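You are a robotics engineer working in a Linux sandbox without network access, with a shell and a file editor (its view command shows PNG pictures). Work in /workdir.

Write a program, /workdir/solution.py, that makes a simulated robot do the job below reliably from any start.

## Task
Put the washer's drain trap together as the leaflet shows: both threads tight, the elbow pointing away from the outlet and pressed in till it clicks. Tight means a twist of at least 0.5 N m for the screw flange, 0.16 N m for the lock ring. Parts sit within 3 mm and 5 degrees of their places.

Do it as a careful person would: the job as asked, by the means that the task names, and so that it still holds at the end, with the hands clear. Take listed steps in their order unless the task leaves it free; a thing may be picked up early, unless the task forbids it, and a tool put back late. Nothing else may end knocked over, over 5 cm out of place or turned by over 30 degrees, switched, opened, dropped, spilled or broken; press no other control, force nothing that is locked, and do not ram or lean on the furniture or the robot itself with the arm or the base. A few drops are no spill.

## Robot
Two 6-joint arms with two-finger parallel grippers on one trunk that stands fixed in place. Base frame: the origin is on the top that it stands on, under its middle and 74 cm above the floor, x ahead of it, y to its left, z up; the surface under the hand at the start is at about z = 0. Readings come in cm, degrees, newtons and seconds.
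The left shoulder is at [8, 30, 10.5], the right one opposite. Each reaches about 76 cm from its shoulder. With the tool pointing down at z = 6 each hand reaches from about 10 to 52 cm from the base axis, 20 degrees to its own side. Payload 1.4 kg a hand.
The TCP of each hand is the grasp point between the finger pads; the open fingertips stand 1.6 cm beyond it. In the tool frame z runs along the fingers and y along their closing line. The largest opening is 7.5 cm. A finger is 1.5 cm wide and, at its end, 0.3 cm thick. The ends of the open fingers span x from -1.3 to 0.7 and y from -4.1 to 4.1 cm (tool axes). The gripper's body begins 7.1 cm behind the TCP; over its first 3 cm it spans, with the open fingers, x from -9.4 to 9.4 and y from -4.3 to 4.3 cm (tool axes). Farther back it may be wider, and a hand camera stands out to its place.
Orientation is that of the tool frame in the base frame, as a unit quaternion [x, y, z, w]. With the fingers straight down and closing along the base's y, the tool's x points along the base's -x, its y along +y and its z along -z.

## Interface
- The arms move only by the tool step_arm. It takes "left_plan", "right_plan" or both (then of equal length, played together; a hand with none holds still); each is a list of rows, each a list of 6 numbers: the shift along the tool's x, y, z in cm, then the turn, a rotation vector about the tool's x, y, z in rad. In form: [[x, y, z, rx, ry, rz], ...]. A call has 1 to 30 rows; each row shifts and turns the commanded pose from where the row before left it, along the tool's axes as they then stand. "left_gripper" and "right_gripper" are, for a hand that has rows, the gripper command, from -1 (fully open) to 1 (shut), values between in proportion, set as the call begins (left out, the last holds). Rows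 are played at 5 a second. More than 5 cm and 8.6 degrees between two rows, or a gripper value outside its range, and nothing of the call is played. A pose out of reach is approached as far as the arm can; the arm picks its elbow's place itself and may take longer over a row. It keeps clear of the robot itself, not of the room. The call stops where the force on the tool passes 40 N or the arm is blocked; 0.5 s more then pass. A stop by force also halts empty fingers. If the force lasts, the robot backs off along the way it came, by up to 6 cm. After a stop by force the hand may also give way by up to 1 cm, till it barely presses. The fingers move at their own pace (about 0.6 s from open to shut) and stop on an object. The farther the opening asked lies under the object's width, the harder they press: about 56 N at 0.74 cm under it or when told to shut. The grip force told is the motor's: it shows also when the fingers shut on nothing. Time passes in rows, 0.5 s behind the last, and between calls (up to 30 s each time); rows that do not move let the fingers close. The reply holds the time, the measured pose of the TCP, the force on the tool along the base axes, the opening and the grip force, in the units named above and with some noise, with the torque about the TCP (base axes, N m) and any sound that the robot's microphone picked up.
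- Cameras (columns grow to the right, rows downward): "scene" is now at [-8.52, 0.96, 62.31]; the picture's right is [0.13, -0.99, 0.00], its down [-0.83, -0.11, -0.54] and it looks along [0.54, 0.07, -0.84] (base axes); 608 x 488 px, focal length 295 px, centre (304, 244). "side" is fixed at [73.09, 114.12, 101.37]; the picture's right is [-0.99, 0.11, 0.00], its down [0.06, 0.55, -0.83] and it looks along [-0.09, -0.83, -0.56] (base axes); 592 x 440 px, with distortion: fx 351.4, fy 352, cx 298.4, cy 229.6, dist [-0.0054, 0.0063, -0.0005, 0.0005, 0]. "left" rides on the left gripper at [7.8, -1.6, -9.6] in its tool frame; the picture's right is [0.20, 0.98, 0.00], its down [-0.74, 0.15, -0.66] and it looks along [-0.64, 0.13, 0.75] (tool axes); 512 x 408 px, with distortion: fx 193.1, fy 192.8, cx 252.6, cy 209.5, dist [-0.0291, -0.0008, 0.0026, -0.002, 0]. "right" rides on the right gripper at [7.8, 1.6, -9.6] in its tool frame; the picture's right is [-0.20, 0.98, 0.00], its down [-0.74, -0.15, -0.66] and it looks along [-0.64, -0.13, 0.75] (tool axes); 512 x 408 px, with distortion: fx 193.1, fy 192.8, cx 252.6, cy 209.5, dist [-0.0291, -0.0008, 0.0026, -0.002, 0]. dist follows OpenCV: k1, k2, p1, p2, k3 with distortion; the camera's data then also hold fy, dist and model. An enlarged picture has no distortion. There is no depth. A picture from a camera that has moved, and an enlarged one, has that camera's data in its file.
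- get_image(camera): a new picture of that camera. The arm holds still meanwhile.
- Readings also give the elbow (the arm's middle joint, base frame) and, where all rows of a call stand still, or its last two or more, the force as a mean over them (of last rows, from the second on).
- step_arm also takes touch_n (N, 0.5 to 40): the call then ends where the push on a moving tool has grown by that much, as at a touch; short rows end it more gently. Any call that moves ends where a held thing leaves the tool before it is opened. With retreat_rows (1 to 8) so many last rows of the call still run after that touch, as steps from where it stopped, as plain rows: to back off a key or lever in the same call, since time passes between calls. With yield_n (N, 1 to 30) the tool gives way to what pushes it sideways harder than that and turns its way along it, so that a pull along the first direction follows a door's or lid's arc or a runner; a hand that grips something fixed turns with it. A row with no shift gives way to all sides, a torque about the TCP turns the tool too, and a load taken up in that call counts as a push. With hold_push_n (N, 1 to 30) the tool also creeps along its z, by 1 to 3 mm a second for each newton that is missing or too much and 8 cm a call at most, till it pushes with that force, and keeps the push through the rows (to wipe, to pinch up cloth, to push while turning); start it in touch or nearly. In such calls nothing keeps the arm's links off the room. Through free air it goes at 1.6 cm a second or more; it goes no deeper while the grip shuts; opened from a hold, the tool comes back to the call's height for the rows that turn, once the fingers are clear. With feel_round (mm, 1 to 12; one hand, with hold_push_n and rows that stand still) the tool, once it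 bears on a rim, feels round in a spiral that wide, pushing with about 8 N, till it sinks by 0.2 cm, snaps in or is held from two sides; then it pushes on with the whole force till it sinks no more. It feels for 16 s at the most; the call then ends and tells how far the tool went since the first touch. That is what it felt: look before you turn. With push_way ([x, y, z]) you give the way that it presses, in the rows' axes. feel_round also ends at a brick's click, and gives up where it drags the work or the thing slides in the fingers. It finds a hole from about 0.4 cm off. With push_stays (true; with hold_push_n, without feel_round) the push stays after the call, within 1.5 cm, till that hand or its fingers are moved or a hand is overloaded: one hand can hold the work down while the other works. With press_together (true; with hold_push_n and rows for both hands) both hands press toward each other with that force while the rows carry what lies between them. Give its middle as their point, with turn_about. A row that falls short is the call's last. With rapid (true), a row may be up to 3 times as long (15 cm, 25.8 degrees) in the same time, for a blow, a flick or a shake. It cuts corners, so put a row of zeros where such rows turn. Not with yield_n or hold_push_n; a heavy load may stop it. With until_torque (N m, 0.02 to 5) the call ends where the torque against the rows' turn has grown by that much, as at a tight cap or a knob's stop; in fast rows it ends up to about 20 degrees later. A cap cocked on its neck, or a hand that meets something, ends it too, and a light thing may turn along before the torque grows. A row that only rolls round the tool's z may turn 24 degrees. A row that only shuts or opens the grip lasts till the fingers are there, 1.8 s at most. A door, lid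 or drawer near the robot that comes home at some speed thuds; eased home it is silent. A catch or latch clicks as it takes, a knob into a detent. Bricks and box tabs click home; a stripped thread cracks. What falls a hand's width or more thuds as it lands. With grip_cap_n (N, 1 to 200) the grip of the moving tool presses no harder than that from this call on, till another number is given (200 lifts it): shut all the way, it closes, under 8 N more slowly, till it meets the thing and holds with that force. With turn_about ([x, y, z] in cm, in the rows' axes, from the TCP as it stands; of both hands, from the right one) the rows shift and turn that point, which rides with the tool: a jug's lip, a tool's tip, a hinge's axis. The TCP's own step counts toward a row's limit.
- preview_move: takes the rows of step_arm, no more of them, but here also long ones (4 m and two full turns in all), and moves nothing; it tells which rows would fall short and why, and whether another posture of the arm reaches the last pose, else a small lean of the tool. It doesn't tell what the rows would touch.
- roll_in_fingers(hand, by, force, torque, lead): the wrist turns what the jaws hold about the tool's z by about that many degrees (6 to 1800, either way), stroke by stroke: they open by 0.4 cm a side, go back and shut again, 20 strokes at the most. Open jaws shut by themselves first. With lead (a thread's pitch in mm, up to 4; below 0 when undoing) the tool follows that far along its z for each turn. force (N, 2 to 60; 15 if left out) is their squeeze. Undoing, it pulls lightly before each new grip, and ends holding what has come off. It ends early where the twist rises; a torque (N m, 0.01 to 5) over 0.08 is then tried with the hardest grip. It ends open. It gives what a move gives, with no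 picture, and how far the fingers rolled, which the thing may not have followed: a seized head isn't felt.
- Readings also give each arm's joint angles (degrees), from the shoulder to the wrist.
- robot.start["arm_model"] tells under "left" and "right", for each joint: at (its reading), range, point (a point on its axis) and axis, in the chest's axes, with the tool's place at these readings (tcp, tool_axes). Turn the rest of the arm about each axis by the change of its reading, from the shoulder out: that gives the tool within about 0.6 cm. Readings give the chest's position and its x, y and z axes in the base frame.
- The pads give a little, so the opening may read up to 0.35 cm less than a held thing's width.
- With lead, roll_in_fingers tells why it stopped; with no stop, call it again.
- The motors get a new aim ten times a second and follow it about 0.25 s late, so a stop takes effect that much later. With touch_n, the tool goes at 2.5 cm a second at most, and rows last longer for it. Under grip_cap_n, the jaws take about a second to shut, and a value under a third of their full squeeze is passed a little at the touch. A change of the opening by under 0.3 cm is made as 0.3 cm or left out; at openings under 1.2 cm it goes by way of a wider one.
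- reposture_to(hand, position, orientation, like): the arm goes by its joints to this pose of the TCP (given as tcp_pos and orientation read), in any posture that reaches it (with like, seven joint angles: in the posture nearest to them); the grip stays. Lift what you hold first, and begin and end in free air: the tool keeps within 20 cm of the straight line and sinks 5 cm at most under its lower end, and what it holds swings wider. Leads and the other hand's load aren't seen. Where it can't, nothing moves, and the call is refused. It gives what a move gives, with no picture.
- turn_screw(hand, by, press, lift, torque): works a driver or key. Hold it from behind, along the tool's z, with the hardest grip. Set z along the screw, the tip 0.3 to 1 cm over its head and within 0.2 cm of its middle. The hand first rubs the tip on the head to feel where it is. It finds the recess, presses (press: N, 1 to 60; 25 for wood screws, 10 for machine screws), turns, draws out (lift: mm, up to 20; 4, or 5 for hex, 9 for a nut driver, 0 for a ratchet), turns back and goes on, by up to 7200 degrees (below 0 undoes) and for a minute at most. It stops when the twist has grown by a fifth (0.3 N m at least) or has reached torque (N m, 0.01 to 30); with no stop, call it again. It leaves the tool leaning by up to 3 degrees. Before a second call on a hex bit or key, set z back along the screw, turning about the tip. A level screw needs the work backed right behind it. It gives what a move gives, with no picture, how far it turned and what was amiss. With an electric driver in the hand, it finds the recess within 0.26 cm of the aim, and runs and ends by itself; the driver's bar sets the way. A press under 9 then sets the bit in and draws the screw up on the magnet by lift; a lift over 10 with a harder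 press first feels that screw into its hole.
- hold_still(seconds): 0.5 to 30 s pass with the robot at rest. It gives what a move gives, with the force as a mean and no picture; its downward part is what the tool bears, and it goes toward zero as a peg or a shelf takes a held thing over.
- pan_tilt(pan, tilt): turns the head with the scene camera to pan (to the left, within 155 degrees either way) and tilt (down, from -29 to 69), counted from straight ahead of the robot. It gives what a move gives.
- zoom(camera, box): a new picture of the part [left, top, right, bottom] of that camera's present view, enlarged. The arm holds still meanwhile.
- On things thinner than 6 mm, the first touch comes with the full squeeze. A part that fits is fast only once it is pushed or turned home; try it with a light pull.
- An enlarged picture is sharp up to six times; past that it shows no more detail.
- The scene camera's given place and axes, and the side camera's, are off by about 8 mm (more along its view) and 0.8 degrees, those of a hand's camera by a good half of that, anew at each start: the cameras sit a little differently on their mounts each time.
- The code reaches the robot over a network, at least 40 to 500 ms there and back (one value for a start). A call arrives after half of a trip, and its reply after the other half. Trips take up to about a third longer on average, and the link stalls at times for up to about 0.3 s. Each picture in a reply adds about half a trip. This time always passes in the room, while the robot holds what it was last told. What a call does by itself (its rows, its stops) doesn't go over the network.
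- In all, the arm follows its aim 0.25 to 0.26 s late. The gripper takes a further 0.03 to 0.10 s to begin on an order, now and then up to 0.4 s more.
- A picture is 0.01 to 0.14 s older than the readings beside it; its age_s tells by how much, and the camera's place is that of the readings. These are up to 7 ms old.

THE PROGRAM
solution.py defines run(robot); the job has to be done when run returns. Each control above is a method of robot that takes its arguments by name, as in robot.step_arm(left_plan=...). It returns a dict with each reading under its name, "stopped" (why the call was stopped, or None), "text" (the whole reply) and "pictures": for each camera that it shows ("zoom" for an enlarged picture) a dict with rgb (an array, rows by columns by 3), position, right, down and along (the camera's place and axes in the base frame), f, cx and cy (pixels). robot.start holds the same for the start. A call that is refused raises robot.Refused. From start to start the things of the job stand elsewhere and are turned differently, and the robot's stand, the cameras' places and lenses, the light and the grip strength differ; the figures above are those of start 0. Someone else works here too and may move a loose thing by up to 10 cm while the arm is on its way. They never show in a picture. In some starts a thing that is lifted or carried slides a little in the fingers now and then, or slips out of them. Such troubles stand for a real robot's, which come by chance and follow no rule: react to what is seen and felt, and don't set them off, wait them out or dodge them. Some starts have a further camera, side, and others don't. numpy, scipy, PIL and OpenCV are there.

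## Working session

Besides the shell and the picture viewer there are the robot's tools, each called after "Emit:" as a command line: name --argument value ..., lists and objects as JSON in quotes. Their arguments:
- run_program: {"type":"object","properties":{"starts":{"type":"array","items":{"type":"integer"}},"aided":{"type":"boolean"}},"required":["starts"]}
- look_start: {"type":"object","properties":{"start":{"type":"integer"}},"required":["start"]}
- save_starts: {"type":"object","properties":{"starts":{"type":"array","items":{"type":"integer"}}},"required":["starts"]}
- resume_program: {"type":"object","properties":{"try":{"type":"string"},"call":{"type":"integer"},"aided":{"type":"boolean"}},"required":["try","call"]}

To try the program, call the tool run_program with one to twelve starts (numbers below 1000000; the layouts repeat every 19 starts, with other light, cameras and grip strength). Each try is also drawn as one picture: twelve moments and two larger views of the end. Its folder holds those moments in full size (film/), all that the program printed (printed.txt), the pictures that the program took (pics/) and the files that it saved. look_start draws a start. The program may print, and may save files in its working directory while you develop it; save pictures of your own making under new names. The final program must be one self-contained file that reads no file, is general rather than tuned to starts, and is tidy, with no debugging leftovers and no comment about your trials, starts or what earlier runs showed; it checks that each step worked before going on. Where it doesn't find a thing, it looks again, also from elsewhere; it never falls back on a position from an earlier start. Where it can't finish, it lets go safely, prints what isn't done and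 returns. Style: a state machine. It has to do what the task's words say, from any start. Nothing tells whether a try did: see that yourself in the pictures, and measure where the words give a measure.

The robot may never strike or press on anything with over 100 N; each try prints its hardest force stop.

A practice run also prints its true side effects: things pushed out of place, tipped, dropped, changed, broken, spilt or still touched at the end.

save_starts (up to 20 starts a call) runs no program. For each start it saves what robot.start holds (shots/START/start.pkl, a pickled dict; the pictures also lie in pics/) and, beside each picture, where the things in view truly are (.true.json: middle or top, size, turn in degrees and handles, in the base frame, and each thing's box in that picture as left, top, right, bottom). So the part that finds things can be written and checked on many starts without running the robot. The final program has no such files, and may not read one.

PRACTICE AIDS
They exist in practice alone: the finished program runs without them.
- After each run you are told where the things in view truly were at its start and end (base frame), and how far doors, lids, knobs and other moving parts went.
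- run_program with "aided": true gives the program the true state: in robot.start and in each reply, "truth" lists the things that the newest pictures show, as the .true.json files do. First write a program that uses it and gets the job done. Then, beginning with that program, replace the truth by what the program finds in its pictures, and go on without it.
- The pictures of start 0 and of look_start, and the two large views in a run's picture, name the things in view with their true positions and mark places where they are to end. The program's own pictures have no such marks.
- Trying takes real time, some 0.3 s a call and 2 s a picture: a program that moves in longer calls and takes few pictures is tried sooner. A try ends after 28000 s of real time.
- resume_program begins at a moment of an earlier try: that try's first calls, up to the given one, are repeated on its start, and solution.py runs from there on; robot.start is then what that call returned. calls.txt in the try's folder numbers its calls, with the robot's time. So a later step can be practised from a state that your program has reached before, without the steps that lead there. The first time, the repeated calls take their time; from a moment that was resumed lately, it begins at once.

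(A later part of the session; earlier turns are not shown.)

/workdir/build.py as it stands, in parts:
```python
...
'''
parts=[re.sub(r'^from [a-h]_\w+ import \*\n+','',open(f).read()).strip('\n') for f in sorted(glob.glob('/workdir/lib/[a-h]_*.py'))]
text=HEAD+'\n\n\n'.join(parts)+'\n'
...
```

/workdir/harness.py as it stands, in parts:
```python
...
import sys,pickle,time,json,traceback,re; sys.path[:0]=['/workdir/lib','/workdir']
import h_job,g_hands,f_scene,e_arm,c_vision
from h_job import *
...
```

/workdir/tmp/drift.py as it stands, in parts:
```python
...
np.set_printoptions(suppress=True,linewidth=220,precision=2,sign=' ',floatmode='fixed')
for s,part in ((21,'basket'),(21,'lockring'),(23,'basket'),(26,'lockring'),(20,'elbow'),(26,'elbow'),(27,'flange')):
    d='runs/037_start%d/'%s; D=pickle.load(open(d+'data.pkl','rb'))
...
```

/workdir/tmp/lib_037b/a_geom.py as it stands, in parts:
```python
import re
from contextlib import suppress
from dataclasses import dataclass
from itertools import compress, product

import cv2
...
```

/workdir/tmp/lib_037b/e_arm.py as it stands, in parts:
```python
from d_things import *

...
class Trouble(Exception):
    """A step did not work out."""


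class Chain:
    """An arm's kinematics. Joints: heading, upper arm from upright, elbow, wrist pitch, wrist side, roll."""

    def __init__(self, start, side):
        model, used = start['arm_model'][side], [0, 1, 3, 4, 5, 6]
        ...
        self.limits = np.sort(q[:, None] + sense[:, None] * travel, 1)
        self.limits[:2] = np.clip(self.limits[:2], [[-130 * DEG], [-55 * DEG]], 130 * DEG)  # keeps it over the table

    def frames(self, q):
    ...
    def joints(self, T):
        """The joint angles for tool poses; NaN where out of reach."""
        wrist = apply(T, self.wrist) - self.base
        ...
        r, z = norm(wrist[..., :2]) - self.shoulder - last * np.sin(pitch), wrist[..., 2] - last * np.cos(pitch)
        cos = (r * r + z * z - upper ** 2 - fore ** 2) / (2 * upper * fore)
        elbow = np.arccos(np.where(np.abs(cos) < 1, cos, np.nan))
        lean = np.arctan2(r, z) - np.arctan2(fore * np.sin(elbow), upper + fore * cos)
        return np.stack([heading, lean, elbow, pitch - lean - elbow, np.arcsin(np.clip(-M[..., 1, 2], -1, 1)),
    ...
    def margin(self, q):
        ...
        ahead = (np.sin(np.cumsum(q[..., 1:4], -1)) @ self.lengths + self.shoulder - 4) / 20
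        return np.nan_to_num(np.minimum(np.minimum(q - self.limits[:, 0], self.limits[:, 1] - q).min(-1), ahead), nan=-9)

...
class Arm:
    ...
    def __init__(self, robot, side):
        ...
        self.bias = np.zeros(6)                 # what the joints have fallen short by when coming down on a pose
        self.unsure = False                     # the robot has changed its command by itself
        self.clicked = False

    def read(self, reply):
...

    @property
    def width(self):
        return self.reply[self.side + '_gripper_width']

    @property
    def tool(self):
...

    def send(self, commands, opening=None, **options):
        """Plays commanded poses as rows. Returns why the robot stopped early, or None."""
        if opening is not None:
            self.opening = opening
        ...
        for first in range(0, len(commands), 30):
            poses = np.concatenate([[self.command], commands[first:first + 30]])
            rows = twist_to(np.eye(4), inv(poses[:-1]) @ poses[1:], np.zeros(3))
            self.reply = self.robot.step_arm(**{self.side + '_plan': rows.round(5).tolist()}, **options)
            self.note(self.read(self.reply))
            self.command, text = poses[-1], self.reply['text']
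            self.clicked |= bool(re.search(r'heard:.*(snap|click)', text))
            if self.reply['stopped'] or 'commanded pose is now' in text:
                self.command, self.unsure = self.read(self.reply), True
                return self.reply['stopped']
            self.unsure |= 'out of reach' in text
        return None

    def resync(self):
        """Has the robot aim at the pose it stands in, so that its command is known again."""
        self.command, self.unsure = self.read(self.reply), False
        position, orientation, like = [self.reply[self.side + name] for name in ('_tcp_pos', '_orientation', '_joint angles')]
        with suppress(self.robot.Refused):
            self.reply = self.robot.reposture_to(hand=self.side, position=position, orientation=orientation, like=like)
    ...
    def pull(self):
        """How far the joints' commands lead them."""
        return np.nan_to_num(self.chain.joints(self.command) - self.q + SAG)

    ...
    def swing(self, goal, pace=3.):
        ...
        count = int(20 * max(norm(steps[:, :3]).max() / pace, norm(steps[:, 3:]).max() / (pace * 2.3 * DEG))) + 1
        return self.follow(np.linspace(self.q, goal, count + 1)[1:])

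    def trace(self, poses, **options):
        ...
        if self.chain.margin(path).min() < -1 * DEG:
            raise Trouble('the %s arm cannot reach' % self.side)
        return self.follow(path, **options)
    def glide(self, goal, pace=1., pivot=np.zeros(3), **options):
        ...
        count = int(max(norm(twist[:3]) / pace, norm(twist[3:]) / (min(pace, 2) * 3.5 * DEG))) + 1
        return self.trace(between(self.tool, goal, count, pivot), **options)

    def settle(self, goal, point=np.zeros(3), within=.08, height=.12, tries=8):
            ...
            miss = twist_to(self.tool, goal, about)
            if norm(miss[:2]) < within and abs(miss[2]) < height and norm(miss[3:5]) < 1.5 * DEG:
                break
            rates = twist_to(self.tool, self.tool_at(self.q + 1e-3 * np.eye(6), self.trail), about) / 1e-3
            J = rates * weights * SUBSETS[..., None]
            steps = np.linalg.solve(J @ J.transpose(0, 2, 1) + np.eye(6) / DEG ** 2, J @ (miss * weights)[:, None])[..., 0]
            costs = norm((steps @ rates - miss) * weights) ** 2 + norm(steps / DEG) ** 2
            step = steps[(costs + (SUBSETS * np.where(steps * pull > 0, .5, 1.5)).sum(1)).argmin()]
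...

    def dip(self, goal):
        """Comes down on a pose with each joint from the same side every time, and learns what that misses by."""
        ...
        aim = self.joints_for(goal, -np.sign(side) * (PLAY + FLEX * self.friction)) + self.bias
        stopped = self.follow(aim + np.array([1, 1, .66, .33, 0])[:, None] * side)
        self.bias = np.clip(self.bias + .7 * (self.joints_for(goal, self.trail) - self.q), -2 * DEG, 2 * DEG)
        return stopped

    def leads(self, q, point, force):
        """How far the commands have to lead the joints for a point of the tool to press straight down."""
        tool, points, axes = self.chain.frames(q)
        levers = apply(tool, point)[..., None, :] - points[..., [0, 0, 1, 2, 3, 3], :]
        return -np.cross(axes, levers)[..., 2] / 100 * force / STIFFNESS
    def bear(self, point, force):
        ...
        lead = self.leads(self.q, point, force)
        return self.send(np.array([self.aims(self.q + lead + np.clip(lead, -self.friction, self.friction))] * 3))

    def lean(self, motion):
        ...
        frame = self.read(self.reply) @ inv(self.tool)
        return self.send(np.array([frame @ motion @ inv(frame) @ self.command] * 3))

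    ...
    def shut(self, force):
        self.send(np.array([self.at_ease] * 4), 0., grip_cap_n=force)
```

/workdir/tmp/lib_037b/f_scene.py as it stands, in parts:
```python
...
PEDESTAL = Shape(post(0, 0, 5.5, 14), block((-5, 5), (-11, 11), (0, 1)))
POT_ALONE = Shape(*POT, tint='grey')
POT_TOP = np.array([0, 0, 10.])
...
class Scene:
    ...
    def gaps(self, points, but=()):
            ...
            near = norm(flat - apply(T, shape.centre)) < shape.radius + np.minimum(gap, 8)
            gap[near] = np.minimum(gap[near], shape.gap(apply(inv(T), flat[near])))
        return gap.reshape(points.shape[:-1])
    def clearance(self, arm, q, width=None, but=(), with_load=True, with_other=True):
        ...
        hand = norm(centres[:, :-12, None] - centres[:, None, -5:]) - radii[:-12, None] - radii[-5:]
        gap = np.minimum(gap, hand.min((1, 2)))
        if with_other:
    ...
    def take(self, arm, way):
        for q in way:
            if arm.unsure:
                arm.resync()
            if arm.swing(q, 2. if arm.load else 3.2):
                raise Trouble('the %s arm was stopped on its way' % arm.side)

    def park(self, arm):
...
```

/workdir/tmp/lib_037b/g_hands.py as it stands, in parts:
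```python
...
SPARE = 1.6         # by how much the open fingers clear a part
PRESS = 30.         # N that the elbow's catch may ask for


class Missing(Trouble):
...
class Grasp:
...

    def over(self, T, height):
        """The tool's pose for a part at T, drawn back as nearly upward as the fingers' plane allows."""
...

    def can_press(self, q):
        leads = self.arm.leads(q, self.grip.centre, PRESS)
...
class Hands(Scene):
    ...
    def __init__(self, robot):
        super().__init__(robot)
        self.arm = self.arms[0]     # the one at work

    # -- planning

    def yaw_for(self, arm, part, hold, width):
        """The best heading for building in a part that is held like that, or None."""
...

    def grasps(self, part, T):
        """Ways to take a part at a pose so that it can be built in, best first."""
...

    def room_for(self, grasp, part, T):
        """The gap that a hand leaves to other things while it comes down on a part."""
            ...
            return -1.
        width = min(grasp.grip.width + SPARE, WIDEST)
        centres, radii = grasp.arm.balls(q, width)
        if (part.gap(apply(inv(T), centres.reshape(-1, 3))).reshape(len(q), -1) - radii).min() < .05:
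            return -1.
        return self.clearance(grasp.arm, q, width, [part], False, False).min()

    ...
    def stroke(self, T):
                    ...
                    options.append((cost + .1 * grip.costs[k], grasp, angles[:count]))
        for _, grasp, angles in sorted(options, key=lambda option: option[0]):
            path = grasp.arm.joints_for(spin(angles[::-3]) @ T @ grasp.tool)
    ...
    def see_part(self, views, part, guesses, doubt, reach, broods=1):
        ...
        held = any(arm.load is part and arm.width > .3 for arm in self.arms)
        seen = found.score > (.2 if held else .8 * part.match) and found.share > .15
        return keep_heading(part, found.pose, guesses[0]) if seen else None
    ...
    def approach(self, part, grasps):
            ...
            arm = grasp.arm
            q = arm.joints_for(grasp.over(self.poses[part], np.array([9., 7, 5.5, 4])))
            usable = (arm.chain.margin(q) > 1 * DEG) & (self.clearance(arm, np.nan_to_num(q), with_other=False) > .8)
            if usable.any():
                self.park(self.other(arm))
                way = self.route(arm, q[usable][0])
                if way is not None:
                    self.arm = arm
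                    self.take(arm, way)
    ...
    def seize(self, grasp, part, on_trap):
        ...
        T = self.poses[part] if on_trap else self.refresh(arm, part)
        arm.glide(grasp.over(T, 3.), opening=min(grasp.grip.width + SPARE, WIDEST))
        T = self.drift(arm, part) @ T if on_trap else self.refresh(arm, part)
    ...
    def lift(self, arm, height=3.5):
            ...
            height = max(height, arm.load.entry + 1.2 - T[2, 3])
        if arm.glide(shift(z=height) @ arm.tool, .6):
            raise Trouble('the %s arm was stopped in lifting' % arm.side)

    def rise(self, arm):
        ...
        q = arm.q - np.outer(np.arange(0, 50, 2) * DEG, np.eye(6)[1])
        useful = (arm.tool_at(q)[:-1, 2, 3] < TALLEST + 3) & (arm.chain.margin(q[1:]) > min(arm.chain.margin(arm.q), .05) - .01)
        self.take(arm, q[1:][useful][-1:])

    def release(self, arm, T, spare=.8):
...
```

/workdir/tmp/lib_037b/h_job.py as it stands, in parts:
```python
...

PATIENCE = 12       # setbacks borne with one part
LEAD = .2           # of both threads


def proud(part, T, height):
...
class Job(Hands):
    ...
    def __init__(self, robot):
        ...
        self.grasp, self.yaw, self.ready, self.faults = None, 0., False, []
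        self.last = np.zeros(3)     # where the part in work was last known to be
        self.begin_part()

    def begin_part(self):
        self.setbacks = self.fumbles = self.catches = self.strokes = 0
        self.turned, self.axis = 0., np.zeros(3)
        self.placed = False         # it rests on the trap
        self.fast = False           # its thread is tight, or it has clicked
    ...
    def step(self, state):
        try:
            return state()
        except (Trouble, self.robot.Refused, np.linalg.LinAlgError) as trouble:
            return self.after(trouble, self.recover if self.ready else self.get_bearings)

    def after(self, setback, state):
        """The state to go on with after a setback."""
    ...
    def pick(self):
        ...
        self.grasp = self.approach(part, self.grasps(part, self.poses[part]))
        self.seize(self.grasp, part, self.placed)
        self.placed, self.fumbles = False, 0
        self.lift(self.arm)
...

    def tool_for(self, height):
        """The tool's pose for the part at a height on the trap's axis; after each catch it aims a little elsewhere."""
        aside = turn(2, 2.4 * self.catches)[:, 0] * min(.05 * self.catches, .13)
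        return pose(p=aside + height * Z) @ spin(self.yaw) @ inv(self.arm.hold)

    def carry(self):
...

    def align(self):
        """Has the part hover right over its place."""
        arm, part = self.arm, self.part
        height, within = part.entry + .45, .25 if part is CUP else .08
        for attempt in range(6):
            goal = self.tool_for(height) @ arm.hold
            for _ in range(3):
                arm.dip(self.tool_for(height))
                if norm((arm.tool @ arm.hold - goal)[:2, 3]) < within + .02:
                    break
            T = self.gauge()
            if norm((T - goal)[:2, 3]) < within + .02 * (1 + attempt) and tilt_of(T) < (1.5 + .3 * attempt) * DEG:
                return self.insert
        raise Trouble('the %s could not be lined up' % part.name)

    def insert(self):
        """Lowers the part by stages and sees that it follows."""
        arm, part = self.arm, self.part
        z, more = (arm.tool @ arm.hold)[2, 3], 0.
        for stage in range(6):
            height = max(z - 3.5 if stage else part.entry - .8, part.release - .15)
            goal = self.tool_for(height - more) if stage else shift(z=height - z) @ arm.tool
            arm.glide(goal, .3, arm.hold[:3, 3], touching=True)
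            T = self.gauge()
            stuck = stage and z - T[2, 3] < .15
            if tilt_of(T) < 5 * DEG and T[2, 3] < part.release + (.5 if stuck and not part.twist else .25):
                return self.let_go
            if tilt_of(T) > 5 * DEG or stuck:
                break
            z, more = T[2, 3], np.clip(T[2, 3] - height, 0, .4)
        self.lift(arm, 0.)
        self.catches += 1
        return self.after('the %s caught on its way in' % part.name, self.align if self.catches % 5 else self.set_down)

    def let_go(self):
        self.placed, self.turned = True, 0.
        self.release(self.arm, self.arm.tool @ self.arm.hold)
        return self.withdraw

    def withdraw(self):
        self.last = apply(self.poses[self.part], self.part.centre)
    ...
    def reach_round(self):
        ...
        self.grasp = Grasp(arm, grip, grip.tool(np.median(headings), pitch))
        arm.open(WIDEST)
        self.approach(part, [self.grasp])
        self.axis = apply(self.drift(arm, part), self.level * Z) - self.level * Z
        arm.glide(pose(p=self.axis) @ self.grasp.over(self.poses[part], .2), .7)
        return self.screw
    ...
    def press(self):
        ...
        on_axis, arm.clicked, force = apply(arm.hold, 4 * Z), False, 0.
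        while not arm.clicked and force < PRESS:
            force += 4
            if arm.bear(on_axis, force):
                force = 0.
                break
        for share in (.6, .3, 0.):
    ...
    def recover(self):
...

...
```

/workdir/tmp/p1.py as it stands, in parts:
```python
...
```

```bash
cd /workdir && python - <<'E'
import re
def sub(f,a,b,n=1):
    t=open('lib/'+f).read(); assert t.count(a)>=1,(f,a); assert n!=1 or t.count(a)==1,(f,a,t.count(a)); open('lib/'+f,'w').write(t.replace(a,b))
e='e_arm.py'
sub(e,'''        self.limits[:2] = np.clip(self.limits[:2], [[-130 * DEG], [-55 * DEG]], 130 * DEG)  # keeps it over the table
''','''        self.limits[:, 0] = np.maximum(self.limits[:, 0], np.array([-130, -55, 12, -180, -180, -180]) * DEG)
        self.limits[0, 1] = min(self.limits[0, 1], 130 * DEG)       # over the table, and never at full stretch
''')
sub(e,'''"""The joint angles for tool poses; NaN where out of reach."""''','''"""The joint angles for tool poses; where one is out of reach, the elbow's is past its limits."""''')
sub(e,'''        cos = (r * r + z * z - upper ** 2 - fore ** 2) / (2 * upper * fore)
        elbow = np.arccos(np.where(np.abs(cos) < 1, cos, np.nan))
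''','''        cos = np.clip((r * r + z * z - upper ** 2 - fore ** 2) / (2 * upper * fore), -1, 1)
        elbow = np.arccos(cos)
''')
sub(e,'''        return np.nan_to_num(np.minimum(np.minimum(q - self.limits[:, 0], self.limits[:, 1] - q).min(-1), ahead), nan=-9)''',
'''        return np.minimum(np.minimum(q - self.limits[:, 0], self.limits[:, 1] - q).min(-1), ahead)''')
sub(e,'''        self.unsure = False                     # the robot has changed its command by itself
''','''        self.unsure = False                     # the robot has changed its command by itself
        self.hindered = False                   # it did not go all the way in the last call
''')
sub(e,'''    def send(self, commands, opening=None, **options):
        """Plays commanded poses as rows. Returns why the robot stopped early, or None."""
''','''    def plan(self, commands):
        poses = np.concatenate([[self.command], commands])
        return {self.side + '_plan': twist_to(np.eye(4), inv(poses[:-1]) @ poses[1:], np.zeros(3)).round(5).tolist()}

    def would_follow(self, way):
        """Whether the robot, which keeps clear of itself, would go through joint waypoints."""
        path = np.concatenate([np.linspace(a, b, 30 // len(way) + 1)[1:] for a, b in zip([self.q, *way], way)])
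        return 'short' not in self.robot.preview_move(**self.plan(self.chain.tool(path)))['text']

    def send(self, commands, opening=None, **options):
        """Plays commanded poses as rows. True if they ended at the torque asked for; any other stop is trouble."""
''')
sub(e,'''            poses = np.concatenate([[self.command], commands[first:first + 30]])
            rows = twist_to(np.eye(4), inv(poses[:-1]) @ poses[1:], np.zeros(3))
            self.reply = self.robot.step_arm(**{self.side + '_plan': rows.round(5).tolist()}, **options)
            self.note(self.read(self.reply))
            self.command, text = poses[-1], self.reply['text']
            self.clicked |= bool(re.search(r'heard:.*(snap|click)', text))
            if self.reply['stopped'] or 'commanded pose is now' in text:
                self.command, self.unsure = self.read(self.reply), True
                return self.reply['stopped']
            self.unsure |= 'out of reach' in text
        return None
''','''            self.reply = self.robot.step_arm(**self.plan(commands[first:first + 30]), **options)
            self.note(self.read(self.reply))
            self.command, text = commands[:first + 30][-1], self.reply['text']
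            self.clicked |= bool(re.search(r'heard:.*(snap|click)', text))
            self.hindered = 'out of reach' in text
            self.unsure |= self.hindered
            if self.reply['stopped'] or 'commanded pose is now' in text:
                self.command, self.unsure = self.read(self.reply), True
                if 'torque grew' in text:
                    return True
                if 'left the tool' in text:
                    raise Dropped('the %s hand lost what it held' % self.side)
                raise Trouble('the %s arm was stopped' % self.side)
        return False
''')
sub(e,'''    """A step did not work out."""

''','''    """A step did not work out."""


class Dropped(Trouble):
    """A part has slipped out of the fingers."""

''')
sub(e,'''        self.command, self.unsure = self.read(self.reply), False
        position, orientation, like = [self.reply[self.side + name] for name in ('_tcp_pos', '_orientation', '_joint angles')]
''','''        if not self.unsure:
            return
        self.command, self.unsure = self.read(self.reply), False
        position, orientation, like = [self.reply[self.side + '_' + name]
                                       for name in ('tcp_pos', 'orientation', 'joint angles')]
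''')
sub(e,"return np.nan_to_num(self.chain.joints(self.command) - self.q + SAG)","return self.chain.joints(self.command) - self.q + SAG")
sub(e,"        return self.follow(np.linspace(self.q, goal, count + 1)[1:])","        self.follow(np.linspace(self.q, goal, count + 1)[1:])")
sub(e,"        return self.trace(between(self.tool, goal, count, pivot), **options)","        self.trace(between(self.tool, goal, count, pivot), **options)")
sub(e,'''            if norm(miss[:2]) < within and abs(miss[2]) < height and norm(miss[3:5]) < 1.5 * DEG:
                break
''','''            if norm(miss[:2]) < within and abs(miss[2]) < height and norm(miss[3:5]) < 1.5 * DEG:
                break
            if self.hindered:
                raise Trouble('the %s arm cannot get there' % self.side)
''')
sub(e,'''            steps = np.linalg.solve(J @ J.transpose(0, 2, 1) + np.eye(6) / DEG ** 2, J @ (miss * weights)[:, None])[..., 0]
''','''            normal = J @ J.transpose(0, 2, 1) + np.eye(6) / DEG ** 2
            steps = np.linalg.solve(normal, J @ (miss * weights)[:, None])[..., 0]
''')
sub(e,"def dip(self, goal):","def dip(self, goal, gain):")
sub(e,'''        stopped = self.follow(aim + np.array([1, 1, .66, .33, 0])[:, None] * side)
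        self.bias = np.clip(self.bias + .7 * (self.joints_for(goal, self.trail) - self.q), -2 * DEG, 2 * DEG)
        return stopped
''','''        self.follow(aim + np.array([1, 1, .66, .33, 0])[:, None] * side)
        self.bias = np.clip(self.bias + gain * (self.joints_for(goal, self.trail) - self.q), -2 * DEG, 2 * DEG)

    def sink(self, depth):
        """Goes on straight down after a dip, with the joints pulling just as they do."""
        poses = shift(z=-np.linspace(0, depth, int(depth / .3) + 2)[1:]) @ self.tool
        self.send(self.aims(self.joints_for(poses, self.trail) + self.pull))
''')
sub(e,"        return self.send(np.array([self.aims(self.q + lead","        self.send(np.array([self.aims(self.q + lead")
sub(e,"        return self.send(np.array([frame @ motion","        self.send(np.array([frame @ motion")
sub(e,'''        self.send(np.array([self.at_ease] * 4), 0., grip_cap_n=force)
''','''        """Shuts the fingers and waits for their force."""
        self.send(np.array([self.at_ease] * 4), 0., grip_cap_n=force)
        for _ in range(2):
            if self.reply[self.side + '_grasp_force'] < .75 * force:
                self.send(np.array([self.command] * 2))
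''')
f='f_scene.py'
sub(f,'''POT_ALONE = Shape''','''SHY = 1.5           # the robot wants that much more room round itself
POT_ALONE = Shape''')
sub(f,'''            gap[near] = np.minimum(gap[near], shape.gap(apply(inv(T), flat[near])))''','''            gap[near] = np.minimum(gap[near], shape.gap(apply(inv(T), flat[near])) - SHY * (shape is PEDESTAL))''')
sub(f,"gap = np.minimum(gap, hand.min((1, 2)))","gap = np.minimum(gap, hand.min((1, 2)) - SHY)")
sub(f,'''            if arm.unsure:
                arm.resync()
            if arm.swing(q, 2. if arm.load else 3.2):
                raise Trouble('the %s arm was stopped on its way' % arm.side)
''','''            arm.resync()
            arm.swing(q, 2. if arm.load else 3.2)
''')
g='g_hands.py'
sub(g,'''PRESS = 30.         # N that the elbow's catch may ask for
''','''PRESS = 30.         # N that the elbow's catch may ask for
DETOUR = 6.         # the cost of a grasp that only serves to set a part down elsewhere
''')
sub(g,'''    def can_press(self, q):''','''    def is_like(self, other, T):
        """Whether it is much the same, for a part at T, as another grasp that is given in the station's frame."""
        twist = twist_to(T @ self.tool, other.tool, other.tool[:3, 3])
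        return self.arm is other.arm and norm(twist[:3]) < 3 and norm(twist[3:]) < 20 * DEG

    def can_press(self, q):''')
t=open('lib/'+g).read()
a=t.index('    def grasps(self, part, T):'); b=t.index('    def room_for(')
t=t[:a]+'''    def options(self, part, T):
        """The grasps of a part at a pose that the arms reach, with their costs, cheapest first."""
        options = []
        for arm, grip in product(self.arms, part.grips):
            tools = T @ grip.tools
            costs = grip.costs + np.maximum(cramp(arm, tools), cramp(arm, shift(z=4.) @ tools))
            costs += max(norm(T[:3, 3] - arm.base) - 35, 0) / 20
            costs += 4 * np.abs(tools[:, 2, 1]) + np.where(tools[:, 2, 2] < -.35, 1 + tools[:, 2, 2], np.inf)
            usable = np.flatnonzero(np.isfinite(costs))
            places = shift(z=part.entry + 2) @ spin(YAWS[::2, None]) @ grip.tools[usable]
            costs = costs[usable] + (cramp(arm, places) + yaw_costs(part, YAWS[::2, None])).min(0, initial=DETOUR)
            options += [(cost, Grasp(arm, grip, grip.tools[k])) for cost, k in zip(costs, usable)]
        return sorted(options, key=itemgetter(0))

    def grasps(self, part, T):
        """Yields grasps that differ and have room, best first. Those like one that has failed come later."""
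        rated, given = [], []
        for cost, grasp in self.options(part, T) + [(np.inf, None)]:
            while rated and rated[0][0] < cost:
                best = rated.pop(0)[1]
                if not any(best.is_like(other, T) for other in given):
                    given.append(replace(best, tool=T @ best.tool))
                    yield best
            room = self.room_for(grasp, part, T) if grasp else 0.
            if room > .1:
                cost += 1.5 * max(1.2 - room, 0) + 2 * sum(grasp.is_like(other, T) for other in self.tried)
                cost += DETOUR * (self.yaw_for(grasp.arm, part, inv(grasp.tool), grasp.grip.width) is None)
                insort(rated, (cost, grasp), key=itemgetter(0))

'''+t[b:]
open('lib/'+g,'w').write(t)
sub(g,'''        self.arm = self.arms[0]     # the one at work
''','''        self.arm = self.arms[0]     # the one at work
        self.tried = []             # grasps, in the station's frame
''')
sub(g,"sorted(options, key=lambda option: option[0]):","sorted(options, key=itemgetter(0)):")
sub(g,"seen = found.score > (.2 if held else .8 * part.match) and","seen = found.score > (.2 if held else min(.8 * part.match, .27)) and")
sub(g,'''            q = arm.joints_for(grasp.over(self.poses[part], np.array([9., 7, 5.5, 4])))
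            usable = (arm.chain.margin(q) > 1 * DEG) & (self.clearance(arm, np.nan_to_num(q), with_other=False) > .8)
            if usable.any():
                self.park(self.other(arm))
                way = self.route(arm, q[usable][0])
                if way is not None:
''','''            *overs, at = arm.joints_for(grasp.over(self.poses[part], np.array([9., 7, 5.5, 4, -.3])))
            overs = np.array(overs)
            overs = overs[(arm.chain.margin(overs) > 1 * DEG) & (self.clearance(arm, overs, with_other=False) > .6)]
            if len(overs):
                self.park(self.other(arm))
                arm.resync()
                arm.open(grasp.opening)
                way = self.route(arm, overs[0])
                if way is not None and arm.would_follow([*way, at]):
''')
sub(g,'''    def over(self, T, height):''','''    @property
    def opening(self):
        return min(self.grip.width + SPARE, WIDEST)

    def over(self, T, height):''')
sub(g,'''        width = min(grasp.grip.width + SPARE, WIDEST)
        centres, radii = grasp.arm.balls(q, width)
''','''        centres, radii = grasp.arm.balls(q, grasp.opening)
''')
sub(g,"return self.clearance(grasp.arm, q, width, [part], False, False).min()","return self.clearance(grasp.arm, q, grasp.opening, [part], False, False).min()")
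sub(g,"arm.glide(grasp.over(T, 3.), opening=min(grasp.grip.width + SPARE, WIDEST))","arm.glide(grasp.over(T, 3.))")
sub(g,'''        if arm.glide(shift(z=height) @ arm.tool, .6):
            raise Trouble('the %s arm was stopped in lifting' % arm.side)
''','''        arm.glide(shift(z=height) @ arm.tool, .6)
''')
sub(g,'''        useful = (arm.tool_at(q)[:-1, 2, 3] < TALLEST + 3) & (arm.chain.margin(q[1:]) > min(arm.chain.margin(arm.q), .05) - .01)
        self.take(arm, q[1:][useful][-1:])
''','''        free = arm.chain.margin(q[1:]) > min(arm.chain.margin(arm.q), .05) - .01
        self.take(arm, q[1:][free & (arm.tool_at(q)[:-1, 2, 3] < TALLEST + 3)][-1:])
''')
a_='a_geom.py'
sub(a_,'''from contextlib import suppress
from dataclasses import dataclass
from itertools import compress, product
''','''from bisect import insort
from contextlib import suppress
from dataclasses import dataclass, replace
from itertools import compress, product
from operator import itemgetter
''')
h='h_job.py'
sub(h,'''PATIENCE = 12       # setbacks borne with one part
''','''PATIENCE = 16       # setbacks borne with one part,
ENDURANCE = 200     # and steps of any kind
''')
sub(h,'''        self.last = np.zeros(3)     # where the part in work was last known to be
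''','''        self.last = np.zeros(3)     # where the part in work was last known to be
        self.mishaps = Trouble, robot.Refused, ValueError
''')
sub(h,'''        self.setbacks = self.fumbles = self.catches = self.strokes = 0
        self.turned, self.axis = 0., np.zeros(3)
''','''        self.steps = self.setbacks = self.fumbles = self.catches = self.strokes = 0
        self.turned, self.axis, self.tried = 0., np.zeros(3), []
''')
sub(h,'''        try:
            return state()
        except (Trouble, self.robot.Refused, np.linalg.LinAlgError) as trouble:
            return self.after(trouble, self.recover if self.ready else self.get_bearings)
''','''        self.steps += 1
        try:
            return self.give_up if self.steps == ENDURANCE else state()
        except Dropped as trouble:
            self.last, self.arm.load = self.arm.tool[:3, 3], None
            return self.after(trouble, self.recover)
        except self.mishaps as trouble:
            return self.after(trouble, self.recover if self.ready else self.get_bearings)
''')
sub(h,'''        self.seize(self.grasp, part, self.placed)
''','''        self.tried.append(replace(self.grasp, tool=self.poses[part] @ self.grasp.tool))
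        self.seize(self.grasp, part, self.placed)
''')
sub(h,'''    def tool_for(self, height):
        """The tool's pose for the part at a height on the trap's axis; after each catch it aims a little elsewhere."""
        aside = turn(2, 2.4 * self.catches)[:, 0] * min(.05 * self.catches, .13)
        return pose(p=aside + height * Z) @ spin(self.yaw) @ inv(self.arm.hold)
''','''    def tool_for(self, height, twist=0.):
        """The tool's pose for the part at a height on the trap's axis."""
        return shift(z=height) @ spin(self.yaw + twist) @ inv(self.arm.hold)
''')
t=open('lib/'+h).read()
a=t.index('    def align(self):'); b=t.index('    def let_go(')
t=t[:a]+'''    def align(self):
        """Has the part hover right over its place."""
        arm, part, dips = self.arm, self.part, 0
        height, within = part.entry + .45, .25 if part is CUP else .09
        for attempt in range(6):
            for _ in range(4):
                arm.dip(self.tool_for(height), max(.8 - .1 * dips, .4))
                dips += 1
                if norm((arm.tool @ arm.hold)[:2, 3]) < within + .02 * attempt:
                    break
            T = self.gauge()
            if norm(T[:2, 3]) < within + .02 * (1 + attempt) and tilt_of(T) < (1.5 + .3 * attempt) * DEG:
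                return self.insert
        raise Trouble('the %s could not be lined up' % part.name)

    def insert(self):
        """Lowers the part by stages and sees that it follows. Where it stalls, it is centred anew and wriggled."""
        arm, part, lowest, stalls = self.arm, self.part, self.part.release - .15, 0
        z, height = (arm.tool @ arm.hold)[2, 3], max(part.entry - .65, lowest)
        arm.sink(z - height)
        while True:
            T = self.gauge()
            stalled = T[2, 3] > height + .1 + .12 * (z - height)
            z = T[2, 3]
            if tilt_of(T) < 5 * DEG and z < part.release + (.5 if stalls and not part.twist else .25):
                return self.let_go
            if tilt_of(T) > 5 * DEG or stalled and stalls == 3:
                break
            height = max(z - (3.5 if z < part.entry - .75 and not stalled else .55), lowest - .2 * stalled)
            if stalled:
                stalls += 1
                arm.settle(self.tool_for(z + .03), arm.hold[:3, 3], .05, .15, 4)
                arm.trace(self.tool_for(np.interp(range(9), [0, 2], [z, height]), WRIGGLE), touching=True)
            else:
                arm.glide(self.tool_for(height), .3, arm.hold[:3, 3], touching=True)
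        self.lift(arm, 0.)
        self.catches += 1
        return self.after('the %s caught on its way in' % part.name, self.align if self.catches % 5 else self.set_down)

'''+t[b:]
open('lib/'+h,'w').write(t)
sub(h,"LEAD = .2           # of both threads\n","LEAD = .2           # of both threads\nWRIGGLE = np.array([1, 2, 1, 0, -1, -2, -1, 0, 0]) * 2.5 * DEG\n")
sub(h,"sorted(options, key=lambda option: option[0]):","sorted(options, key=itemgetter(0)):")
sub(h,"        arm.open(WIDEST)\n        self.approach(part, [self.grasp])\n","        self.approach(part, [self.grasp])\n        arm.open(WIDEST)\n")
sub(h,'''        while not arm.clicked and force < PRESS:
            force += 4
            if arm.bear(on_axis, force):
                force = 0.
                break
        for share in (.6, .3, 0.):
            arm.bear(on_axis, share * force)
''','''        with suppress(Trouble):
            while not arm.clicked and force < PRESS:
                force += 4
                arm.bear(on_axis, force)
            for share in (.6, .3, 0.):
                arm.bear(on_axis, share * force)
''')
sub(h,'''        arm = self.arm
        arm.relax()
        if arm.load:
''','''        arm = self.arm
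        arm.resync()
        arm.relax()
        if arm.load:
''')
sub(h,'''                with suppress(Trouble):
                    self.lift(arm, 1.)
                    self.feel(arm, widely=True)
''','''                with suppress(Missing, OutOfReach):
                    self.lift(arm, 1.)
                    self.feel(arm, widely=True)
''')
sub(h,"with suppress(Trouble, self.robot.Refused):","with suppress(*self.mishaps):",0)
sub(e,"raise Trouble('the %s arm cannot reach' % self.side)","raise OutOfReach('the %s arm cannot reach' % self.side)",0)
sub(e,'''class Dropped(Trouble):''','''class OutOfReach(Trouble):
    """A move would take a joint past its end."""


class Dropped(Trouble):''')
E
python build.py; sed -n '/def gap/,/^$/p' lib/b_solids.py
```

```text
2108 lines; too long: [607, 1056, 1210, 1234]
    def gap(self, points):
        p, side = np.c_[norm(points[:, :2]), points[:, 2]][:, None] - self.a, self.b - self.a
        t = np.clip((p * side).sum(2) / self.length ** 2, 0, 1)
        crossed = ((p[..., 1] > 0) != (p[..., 1] > side[:, 1])) & ((p * self.normal).sum(2) * side[:, 1] < 0)
        return norm(p - t[..., None] * side).min(1) * np.where(crossed.sum(1) % 2, -1, 1)

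    def gap(self, points):
        return self.heights(points).max(1)

    def gap(self, points):
        return norm(points[:, None] - self.spine).min(1) - self.tube

    def gap(self, points):
        return self.shape.gap(apply(self.back, points))

    def gap(self, points, within=7.):
        """Distances to the shape; those above `within` are only lower bounds."""
        least = np.full(len(points), np.inf)
        for solid, (centre, radius) in zip(self.solids, self.balls):
            gap = norm(points - centre) - radius
            near = gap < np.minimum(least, within)
            if near.any():
                gap[near] = solid.gap(points[near])
            least = np.minimum(least, gap)
        return least
```

```bash
cd /workdir && python - <<'E'
t=open('lib/h_job.py').read()
a="        return self.check if self.placed else self.find_again\n\n    def set_down"
assert a in t
t=t.replace(a,"        return self.check if self.placed and self.part in self.poses else self.find_again\n\n    def set_down")
open('lib/h_job.py','w').write(t)
E
cat > tmp/gr.py <<'E'
import sys,glob,time; sys.path[:0]=['/workdir/lib','/workdir']
import pickle,rec
from h_job import *
from itertools import islice
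np.set_printoptions(suppress=True,linewidth=200,precision=1)
class Rb:
    start=pickle.load(open('/workdir/shots/1/start.pkl','rb')); Refused=KeyError
def load(ck):
    K=rec.load(ck,Rb)[1]; J=Job(Rb)
    for a,b in zip(K.arms,J.arms): a.__dict__={**b.__dict__,**a.__dict__}; a.chain=b.chain
    J.__dict__.update({k:v for k,v in K.__dict__.items() if v is not None}); return J
def body(J,arm,q,w):
    c,r=arm.balls(q,w); g=[(sh.gap(apply(inv(T),c[:-12]),50)-r[:-12]).min() for sh,T in J.things()[:3]]
    for a in J.arms:
        oc,orr=a.balls(q if a is arm else np.array([20 * np.sign(a.chain.base[1]), -35, 82, 88, 0, 0]) * DEG)
        g.append((norm(c[:-12,None]-oc[-5:])-r[:-12,None]-orr[-5:]).min())
    return np.array(g)
def show(J,part,n=4):
    T=J.poses[part]; t=time.process_time()
    print(part.name,'at',apply(inv(J.arms[0].stand),apply(T,part.centre)),'tilt %.0f'%(tilt_of(T)/DEG))
    for g in islice(J.grasps(part,T),n):
        tool=T@g.tool; q=g.arm.joints_for(tool)
        print('   ',g.arm.side,'grip',part.grips.index(g.grip),'lean %.0f'%(180-tilt_of(tool)/DEG),'room %.2f'%J.room_for(g,part,T),'direct' if J.yaw_for(g.arm,part,inv(g.tool),g.grip.width) is not None else 'DETOUR',q/DEG,'m%.0f'%(g.arm.chain.margin(q)/DEG),body(J,g.arm,q,g.opening),'cpu%.1f'%(time.process_time()-t))
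if __name__=='__main__':
  for s,name in ((22,'basket'),(28,'basket'),(31,'lockring'),(32,'elbow'),(34,'lockring'),(27,'flange'),(33,'basket')):
    J=load(sorted(glob.glob('runs/037_start%d/ck_*_%s_pick.pkl'%(s,name)))[0]); print('==',s); show(J,J.part)
E
python tmp/gr.py
```

```text
== 22
basket at [16.6 18.6  1.9] tilt 80
    left grip 0 lean 33 room 0.20 direct [-95.9  -7.9 133.7  79.1 -22.2  85.4] m23 [ 1.9 29.6  6.   1.9 34.4] cpu0.3
    right grip 0 lean 13 room 1.07 direct [  80.1   41.3   55.4   75.3  -10.6 -101.7] m16 [ 2.9 30.7  7.7  3.8 20.2] cpu0.4
    left grip 0 lean 21 room 0.38 direct [-77.1 -10.4 127.2  83.6  -8.5 103.7] m14 [ 2.9 28.4  5.6  1.9 33.6] cpu0.4
    right grip 0 lean 30 room 0.15 direct [ 83.3  25.4  89.2  36.3  -2.1 -93.9] m24 [ 3.3 25.6  5.   5.8 23.5] cpu0.5
== 28
basket at [15.3 22.1  1.9] tilt 81
== 31
lock ring at [16.1 24.6  2.9] tilt 15
    right grip 0 lean 32 room 0.41 direct [ 76.2  50.9  40.4  66.  -24.5 -67.2] m28 [ 1.9 31.5 14.7  2.7 21. ] cpu0.2
== 32
elbow at [ 16.1 -19.3   1.5] tilt 98
== 34
lock ring at [22.9 17.5  2.7] tilt 1
    left grip 0 lean 27 room 0.56 direct [-39.9 -27.1 134.7  50.2  -8.2 -16.3] m27 [ 3.2 29.1 13.3  2.5 39.3] cpu0.2
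    left grip 0 lean 26 room 0.52 direct [-28.3 -23.8 132.5  54.   17.8  40.3] m29 [ 3.4 29.7 15.5  2.8 38.1] cpu0.3
    right grip 0 lean 23 room 0.53 direct [70.2 41.2 56.1 61.6 -4.8 -8. ] m40 [ 5.7 22.6 10.7  7.7 21. ] cpu0.3
    right grip 0 lean 22 room 0.52 direct [71.3 41.1 56.1 61.7  3.1 11.7] m40 [ 5.7 24.8  8.1  9.  21.8] cpu0.4
== 27
flange at [ 20.6 -26.1   3.3] tilt 10
    right grip 0 lean 26 room 0.84 direct [ 17.6 -44.2 137.   68.9  13.9  47.1] m11 [36.8  2.7 13.1 42.5  2.3] cpu0.1
    right grip 0 lean 22 room 0.11 direct [  1.5 -33.7 132.1  81.2 -21.2 -98.2] m20 [37.9  2.2 18.6 46.1  1.6] cpu0.2
    right grip 0 lean 26 room 0.11 direct [ 26.4 -34.  132.5  80.8  25.5 108.6] m9 [30.8  2.2 13.7 38.2  1.7] cpu0.2
    left grip 0 lean 35 room 0.20 direct [-81.6  48.3  42.7  51.1 -10.7   2.2] m31 [30.6  2.  10.7 22.3  1.9] cpu0.3
== 33
basket at [ 7.8 15.   2.7] tilt 1
    left grip 0 lean 22 room 0.35 direct [-91.8 -35.9 132.9  70.4 -18.1 -48.3] m19 [ 1.9 26.4  5.4  2.7 32.4] cpu0.2
    left grip 0 lean 21 room 0.34 direct [-74.1 -32.3 131.2  73.7  18.7  65.8] m23 [ 1.8 26.4  5.   2.5 32. ] cpu0.2
    left grip 0 lean 22 room 0.35 direct [-93.7 -30.8 130.4  75.2 -22.1 -71. ] m24 [ 1.9 27.2  5.   2.5 33.5] cpu0.2
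    left grip 0 lean 22 room 0.35 direct [-73.3 -26.9 128.4  79.   20.6  88. ] m23 [ 1.8 27.2  4.8  2.9 32.5] cpu0.4
```

```bash
cd /workdir && cat > tmp/gr2.py <<'E'
from gr import *
import f_scene
for s,name in ((28,'basket'),(32,'elbow'),(31,'lockring')):
    J=load(sorted(glob.glob('runs/037_start%d/ck_*_%s_pick.pkl'%(s,name)))[0]); print('==',s)
    part=J.part; T=J.poses[part]; f_scene.SHY=-3
    print([(p.name,apply(inv(J.arms[0].stand),apply(P,p.centre)),round(tilt_of(P)/DEG)) for p,P in J.poses.items() if p not in J.built], heading_of(T[:3,2])/DEG, heading_of(T[:3,0])/DEG)
    R=[]
    for c,g in J.options(part,T):
        r=J.room_for(g,part,T); q=g.arm.joints_for(T@g.tool)
        R.append((c,g,r,q,body(J,g.arm,q,g.opening) if r>-.5 else np.zeros(5)-9))
    print(len(R),sum(r[2]>.1 for r in R),sum(r[2]==-1 for r in R))
    for c,g,r,q,b in sorted([r for r in R if r[2]>-.1],key=lambda r:-r[4].min())[:8]:
        print('  c%.1f'%c,g.arm.side,part.grips.index(g.grip),'lean %.0f'%(180-tilt_of(T@g.tool)/DEG),'room %.2f'%r,q/DEG,b)
E
cd tmp && ln -sfn ../runs runs && python gr2.py
```

```text
== 28
[('basket', array([15.3, 22.1,  1.9]), 81), ('lock ring', array([20.1, 33.1,  2.5]), 15), ('bush', array([13.4, 11.8,  1.1]), 2), ('elbow', array([14.8,  2.9,  2.3]), 102)] -175.03155078573462 -85.04412774470725
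164 40 1
  c10.7 right 0 lean 32 room 0.16 [  80.5   32.9   74.6   42.1  -15.1 -103.3] [ 1.4 28.6  7.7  3.9 23.1]
  c10.1 right 0 lean 30 room 0.21 [  82.5   32.3   76.    40.2   -9.2 -101.3] [ 1.3 28.7  7.5  3.6 23.2]
  c10.3 right 0 lean 23 room 0.59 [  81.1   41.1   56.7   61.9  -13.2 -105.3] [ 1.  31.4  8.9  2.7 21.3]
  c9.5 right 0 lean 21 room 0.59 [  83.1   40.1   58.7   59.6   -7.6 -103.2] [ 0.6 31.5  8.6  2.5 21.6]
  c10.1 left 0 lean 30 room 0.26 [-78.3  -6.2 127.1  87.7 -11.1 100.1] [ 0.9 29.   7.4  0.5 34.8]
  c9.4 left 0 lean 31 room 0.22 [-83.2  -6.8 128.8  86.6 -13.7  95.9] [ 0.7 29.3  7.5  0.2 34.8]
  c10.4 left 0 lean 21 room 0.64 [-65.4 -14.5 128.   87.4  -4.  111.2] [ 0.6 31.5  8.6  0.  37.7]
  c8.8 left 0 lean 32 room 0.19 [-88.2  -6.8 130.4  85.6 -16.4  91.5] [ 0.5 29.6  7.7  0.  35. ]
== 32
[('elbow', array([ 16.1, -19.3,   1.5]), 98)] 171.6638122322493 -98.13903050635649
343 12 124
  c9.5 left 1 lean 22 room 0.00 [-76.3  53.7  35.   76.7  17.   12.3] [25.2  0.8  9.2 16.4  1.2]
  c7.0 left 1 lean 24 room 0.37 [-79.   42.6  55.   59.3   8.9  11.4] [24.4  0.8  7.4 21.6  1.3]
  c7.2 left 1 lean 20 room 0.21 [-77.9  50.7  39.8  72.9  12.1  11.9] [25.1  0.6  8.6 17.6  0.8]
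  c6.6 left 1 lean 24 room 0.37 [-80.8  40.8  58.1  56.3   3.9  11.7] [24.3  0.4  6.8 22.1  1.1]
  c6.3 left 1 lean 25 room 0.16 [-82.6  39.3  61.1  53.3  -1.2  12. ] [24.2  0.1  6.2 22.3  0.9]
  c6.5 left 1 lean 19 room 0.42 [-79.6  48.3  44.   69.3   7.2  11.6] [25.   0.1  8.  18.6  0.4]
  c6.2 left 1 lean 19 room 0.42 [-81.4  46.2  47.8  66.    2.1  11.5] [24.9 -0.4  7.3 19.5  0.2]
  c6.0 left 1 lean 20 room 0.03 [-83.2  44.5  51.3  62.8  -2.9  11.5] [24.8 -0.7  6.6 20.3  0.1]
== 31
[('bush', array([8.4, 8.7, 1.1]), 2), ('elbow', array([ 19. , -13. ,   2.6]), 96), ('lock ring', array([16.1, 24.6,  2.9]), 15)] -177.40996085704032 -68.99193565032539
227 96 1
  c7.0 right 0 lean 45 room 0.32 [ 70.9  56.9  32.6  74.1 -42.9 -81.5] [ 2.6 33.3 15.5  4.6 20.1]
  c5.9 right 0 lean 47 room 0.81 [ 71.5  46.3  53.9  52.4 -40.1 -68.3] [ 2.2 31.4 14.7  5.3 22.3]
  c5.4 right 0 lean 42 room 0.95 [ 73.   47.3  50.   56.8 -34.9 -68.1] [ 2.1 31.3 14.7  4.4 21.9]
  c4.8 right 0 lean 37 room 0.97 [ 74.6  48.8  45.6  61.3 -29.7 -67.8] [ 2.1 31.4 14.7  3.6 21.5]
  c4.3 right 0 lean 32 room 1.01 [ 76.2  50.9  40.4  66.  -24.5 -67.2] [ 1.9 31.5 14.7  2.7 21. ]
  c6.0 right 0 lean 49 room 0.59 [ 72.5  39.6  68.   35.2 -35.2 -56.1] [ 1.7 29.8 13.9  5.4 23.6]
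  c5.5 right 0 lean 44 room 0.82 [ 74.   40.8  63.4  41.3 -30.4 -56.6] [ 1.7 29.7 13.9  4.5 23.2]
  c4.9 right 0 lean 39 room 0.85 [ 75.5  42.5  58.4  47.3 -25.5 -56.7] [ 1.6 29.8 13.9  3.6 22.8]
```

```bash
cd /workdir && cat > tmp/ed.py <<'E'
def sub(f,a,b,n=1):
    f='/workdir/lib/'+{'a':'a_geom','b':'b_solids','c':'c_vision','d':'d_things','e':'e_arm','f':'f_scene','g':'g_hands','h':'h_job'}[f]+'.py'
    t=open(f).read(); assert t.count(a)>=1,(f,a); assert n!=1 or t.count(a)==1,(f,a,t.count(a)); open(f,'w').write(t.replace(a,b))
def cut(f,a,b,new):
    f='/workdir/lib/'+{'a':'a_geom','b':'b_solids','c':'c_vision','d':'d_things','e':'e_arm','f':'f_scene','g':'g_hands','h':'h_job'}[f]+'.py'
    t=open(f).read(); assert t.count(a)==1,(a,t.count(a)); i=t.index(a); j=t.index(b,i+1); open(f,'w').write(t[:i]+new+t[j:])
E
cd tmp && python - <<'E'
from ed import *
sub('f',"SHY = 1.5           # the robot wants that much more room round itself\n","")
sub('f'," - SHY * (shape is PEDESTAL))",")")
sub('f',"hand.min((1, 2)) - SHY)","hand.min((1, 2)))")
sub('g','''                cost += 1.5 * max(1.2 - room, 0) + 2 * sum(grasp.is_like(other, T) for other in self.tried)
''','''                cost += 1.5 * max(1.2 - room, 0) + self.crowding(grasp, T)
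                cost += 2 * sum(grasp.is_like(other, T) for other in self.tried)
''')
sub('g','''    def room_for(self, grasp, part, T):''','''    def crowding(self, grasp, T):
        """A cost for a hand that comes near an arm's base, which the robot is shy of."""
        centres, radii = grasp.arm.balls(grasp.arm.joints_for(T @ grasp.tool), grasp.opening)
        return max(9 - min((norm((centres - arm.base)[:, :2]) - radii)[:-12].min() for arm in self.arms), 0)

    def room_for(self, grasp, part, T):''')
E
python gr.py; cd ..; cat >> harness.py <<'E'
_wf=Arm.would_follow
def wf(self,way):
    r=_wf(self,way); say('  #%d preview %s q%s %s'%(calls(),self.side,(way[-1]/DEG).round(),r)); return r
Arm.would_follow=wf
def number():
    return int(re.search(r'start(\d+)',os.getcwd())[1])
E
```

```text
== 22
basket at [16.6 18.6  1.9] tilt 80
    left grip 0 lean 38 room 0.48 direct [-108.3  -15.8  143.3   71.2  -31.7   64.5] m18 [ 0.6 31.8  6.1  1.9 38.3] cpu0.2
    left grip 0 lean 20 room 0.99 direct [-86.1 -21.1 135.5  77.5 -15.1  93.4] m24 [ 1.8 31.   6.   1.3 35.9] cpu0.3
    right grip 0 lean 13 room 1.07 direct [  80.1   41.3   55.4   75.3  -10.6 -101.7] m16 [ 2.9 30.7  7.7  3.8 20.2] cpu0.4
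    left grip 0 lean 32 room 0.17 direct [-83.   -0.6 124.2  86.6 -12.9  99.7] m15 [ 3.1 26.3  5.1  2.5 31.4] cpu0.5
== 28
basket at [15.3 22.1  1.9] tilt 81
    right grip 0 lean 30 room 0.21 direct [  82.5   32.3   76.    40.2   -9.2 -101.3] m17 [ 1.3 28.7  7.5  3.6 23.2] cpu0.4
    left grip 0 lean 31 room 0.22 direct [-83.2  -6.8 128.8  86.6 -13.7  95.9] m15 [ 0.7 29.3  7.5  0.2 34.8] cpu0.4
== 31
lock ring at [16.1 24.6  2.9] tilt 15
    right grip 0 lean 37 room 0.97 direct [ 74.6  48.8  45.6  61.3 -29.7 -67.8] m34 [ 2.1 31.4 14.7  3.6 21.5] cpu0.2
    right grip 0 lean 46 room 0.72 direct [ 75.5  36.4  73.3  28.7 -24.2 -46.1] m55 [ 1.3 28.5 13.1  3.8 24. ] cpu0.3
    left grip 0 lean 7 room 1.07 DETOUR [-18.2 -32.9 134.3  74.3   0.6 -27.3] m22 [ 1.1 37.6 14.5  1.1 43.8] cpu0.5
== 32
elbow at [ 16.1 -19.3   1.5] tilt 98
    left grip 1 lean 24 room 0.37 direct [-79.   42.6  55.   59.3   8.9  11.4] m42 [24.4  0.8  7.4 21.6  1.3] cpu0.4
== 34
lock ring at [22.9 17.5  2.7] tilt 1
    left grip 0 lean 27 room 0.49 direct [-42.1 -25.5 133.6  52.  -13.2 -27.6] m28 [ 5.2 29.5 11.2  4.5 39.1] cpu0.3
    left grip 0 lean 26 room 0.51 direct [-26.6 -21.2 130.6  57.1  21.5  52. ] m31 [ 5.4 30.3 15.2  4.9 38.4] cpu0.3
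    right grip 0 lean 23 room 0.53 direct [70.2 41.2 56.1 61.6 -4.8 -8. ] m40 [ 5.7 22.6 10.7  7.7 21. ] cpu0.3
    right grip 0 lean 22 room 0.52 direct [71.3 41.1 56.1 61.7  3.1 11.7] m40 [ 5.7 24.8  8.1  9.  21.8] cpu0.4
== 27
flange at [ 20.6 -26.1   3.3] tilt 10
    right grip 0 lean 27 room 1.29 direct [ 26.7 -36.9 133.9  78.3  26.   97.8] m18 [31.3  2.2 12.4 38.2  1.5] cpu0.2
    right grip 0 lean 24 room 1.40 direct [  1.2 -36.5 133.4  78.8 -21.8 -87.8] m19 [38.6  2.1 18.2 45.5  1.6] cpu0.2
    right grip 0 lean 27 room 0.98 direct [  1.7 -42.4 136.3  73.7 -20.8 -65.7] m13 [38.   1.7 18.1 44.5  1.1] cpu0.3
    right grip 0 lean 31 room 1.38 direct [ 24.9 -45.8 138.1  70.7  22.6  63.4] m9 [34.8  1.8 11.5 40.8  1.4] cpu0.3
== 33
basket at [ 7.8 15.   2.7] tilt 1
    left grip 0 lean 22 room 1.85 direct [-91.8 -35.9 132.9  70.4 -18.1 -48.3] m19 [ 1.9 26.4  5.4  2.7 32.4] cpu0.0
    left grip 0 lean 21 room 1.84 direct [-74.1 -32.3 131.2  73.7  18.7  65.8] m23 [ 1.8 26.4  5.   2.5 32. ] cpu0.0
    left grip 0 lean 22 room 1.85 direct [-93.7 -30.8 130.4  75.2 -22.1 -71. ] m24 [ 1.9 27.2  5.   2.5 33.5] cpu0.1
    left grip 0 lean 22 room 1.85 direct [-73.3 -26.9 128.4  79.   20.6  88. ] m23 [ 1.8 27.2  4.8  2.9 32.5] cpu0.1
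```

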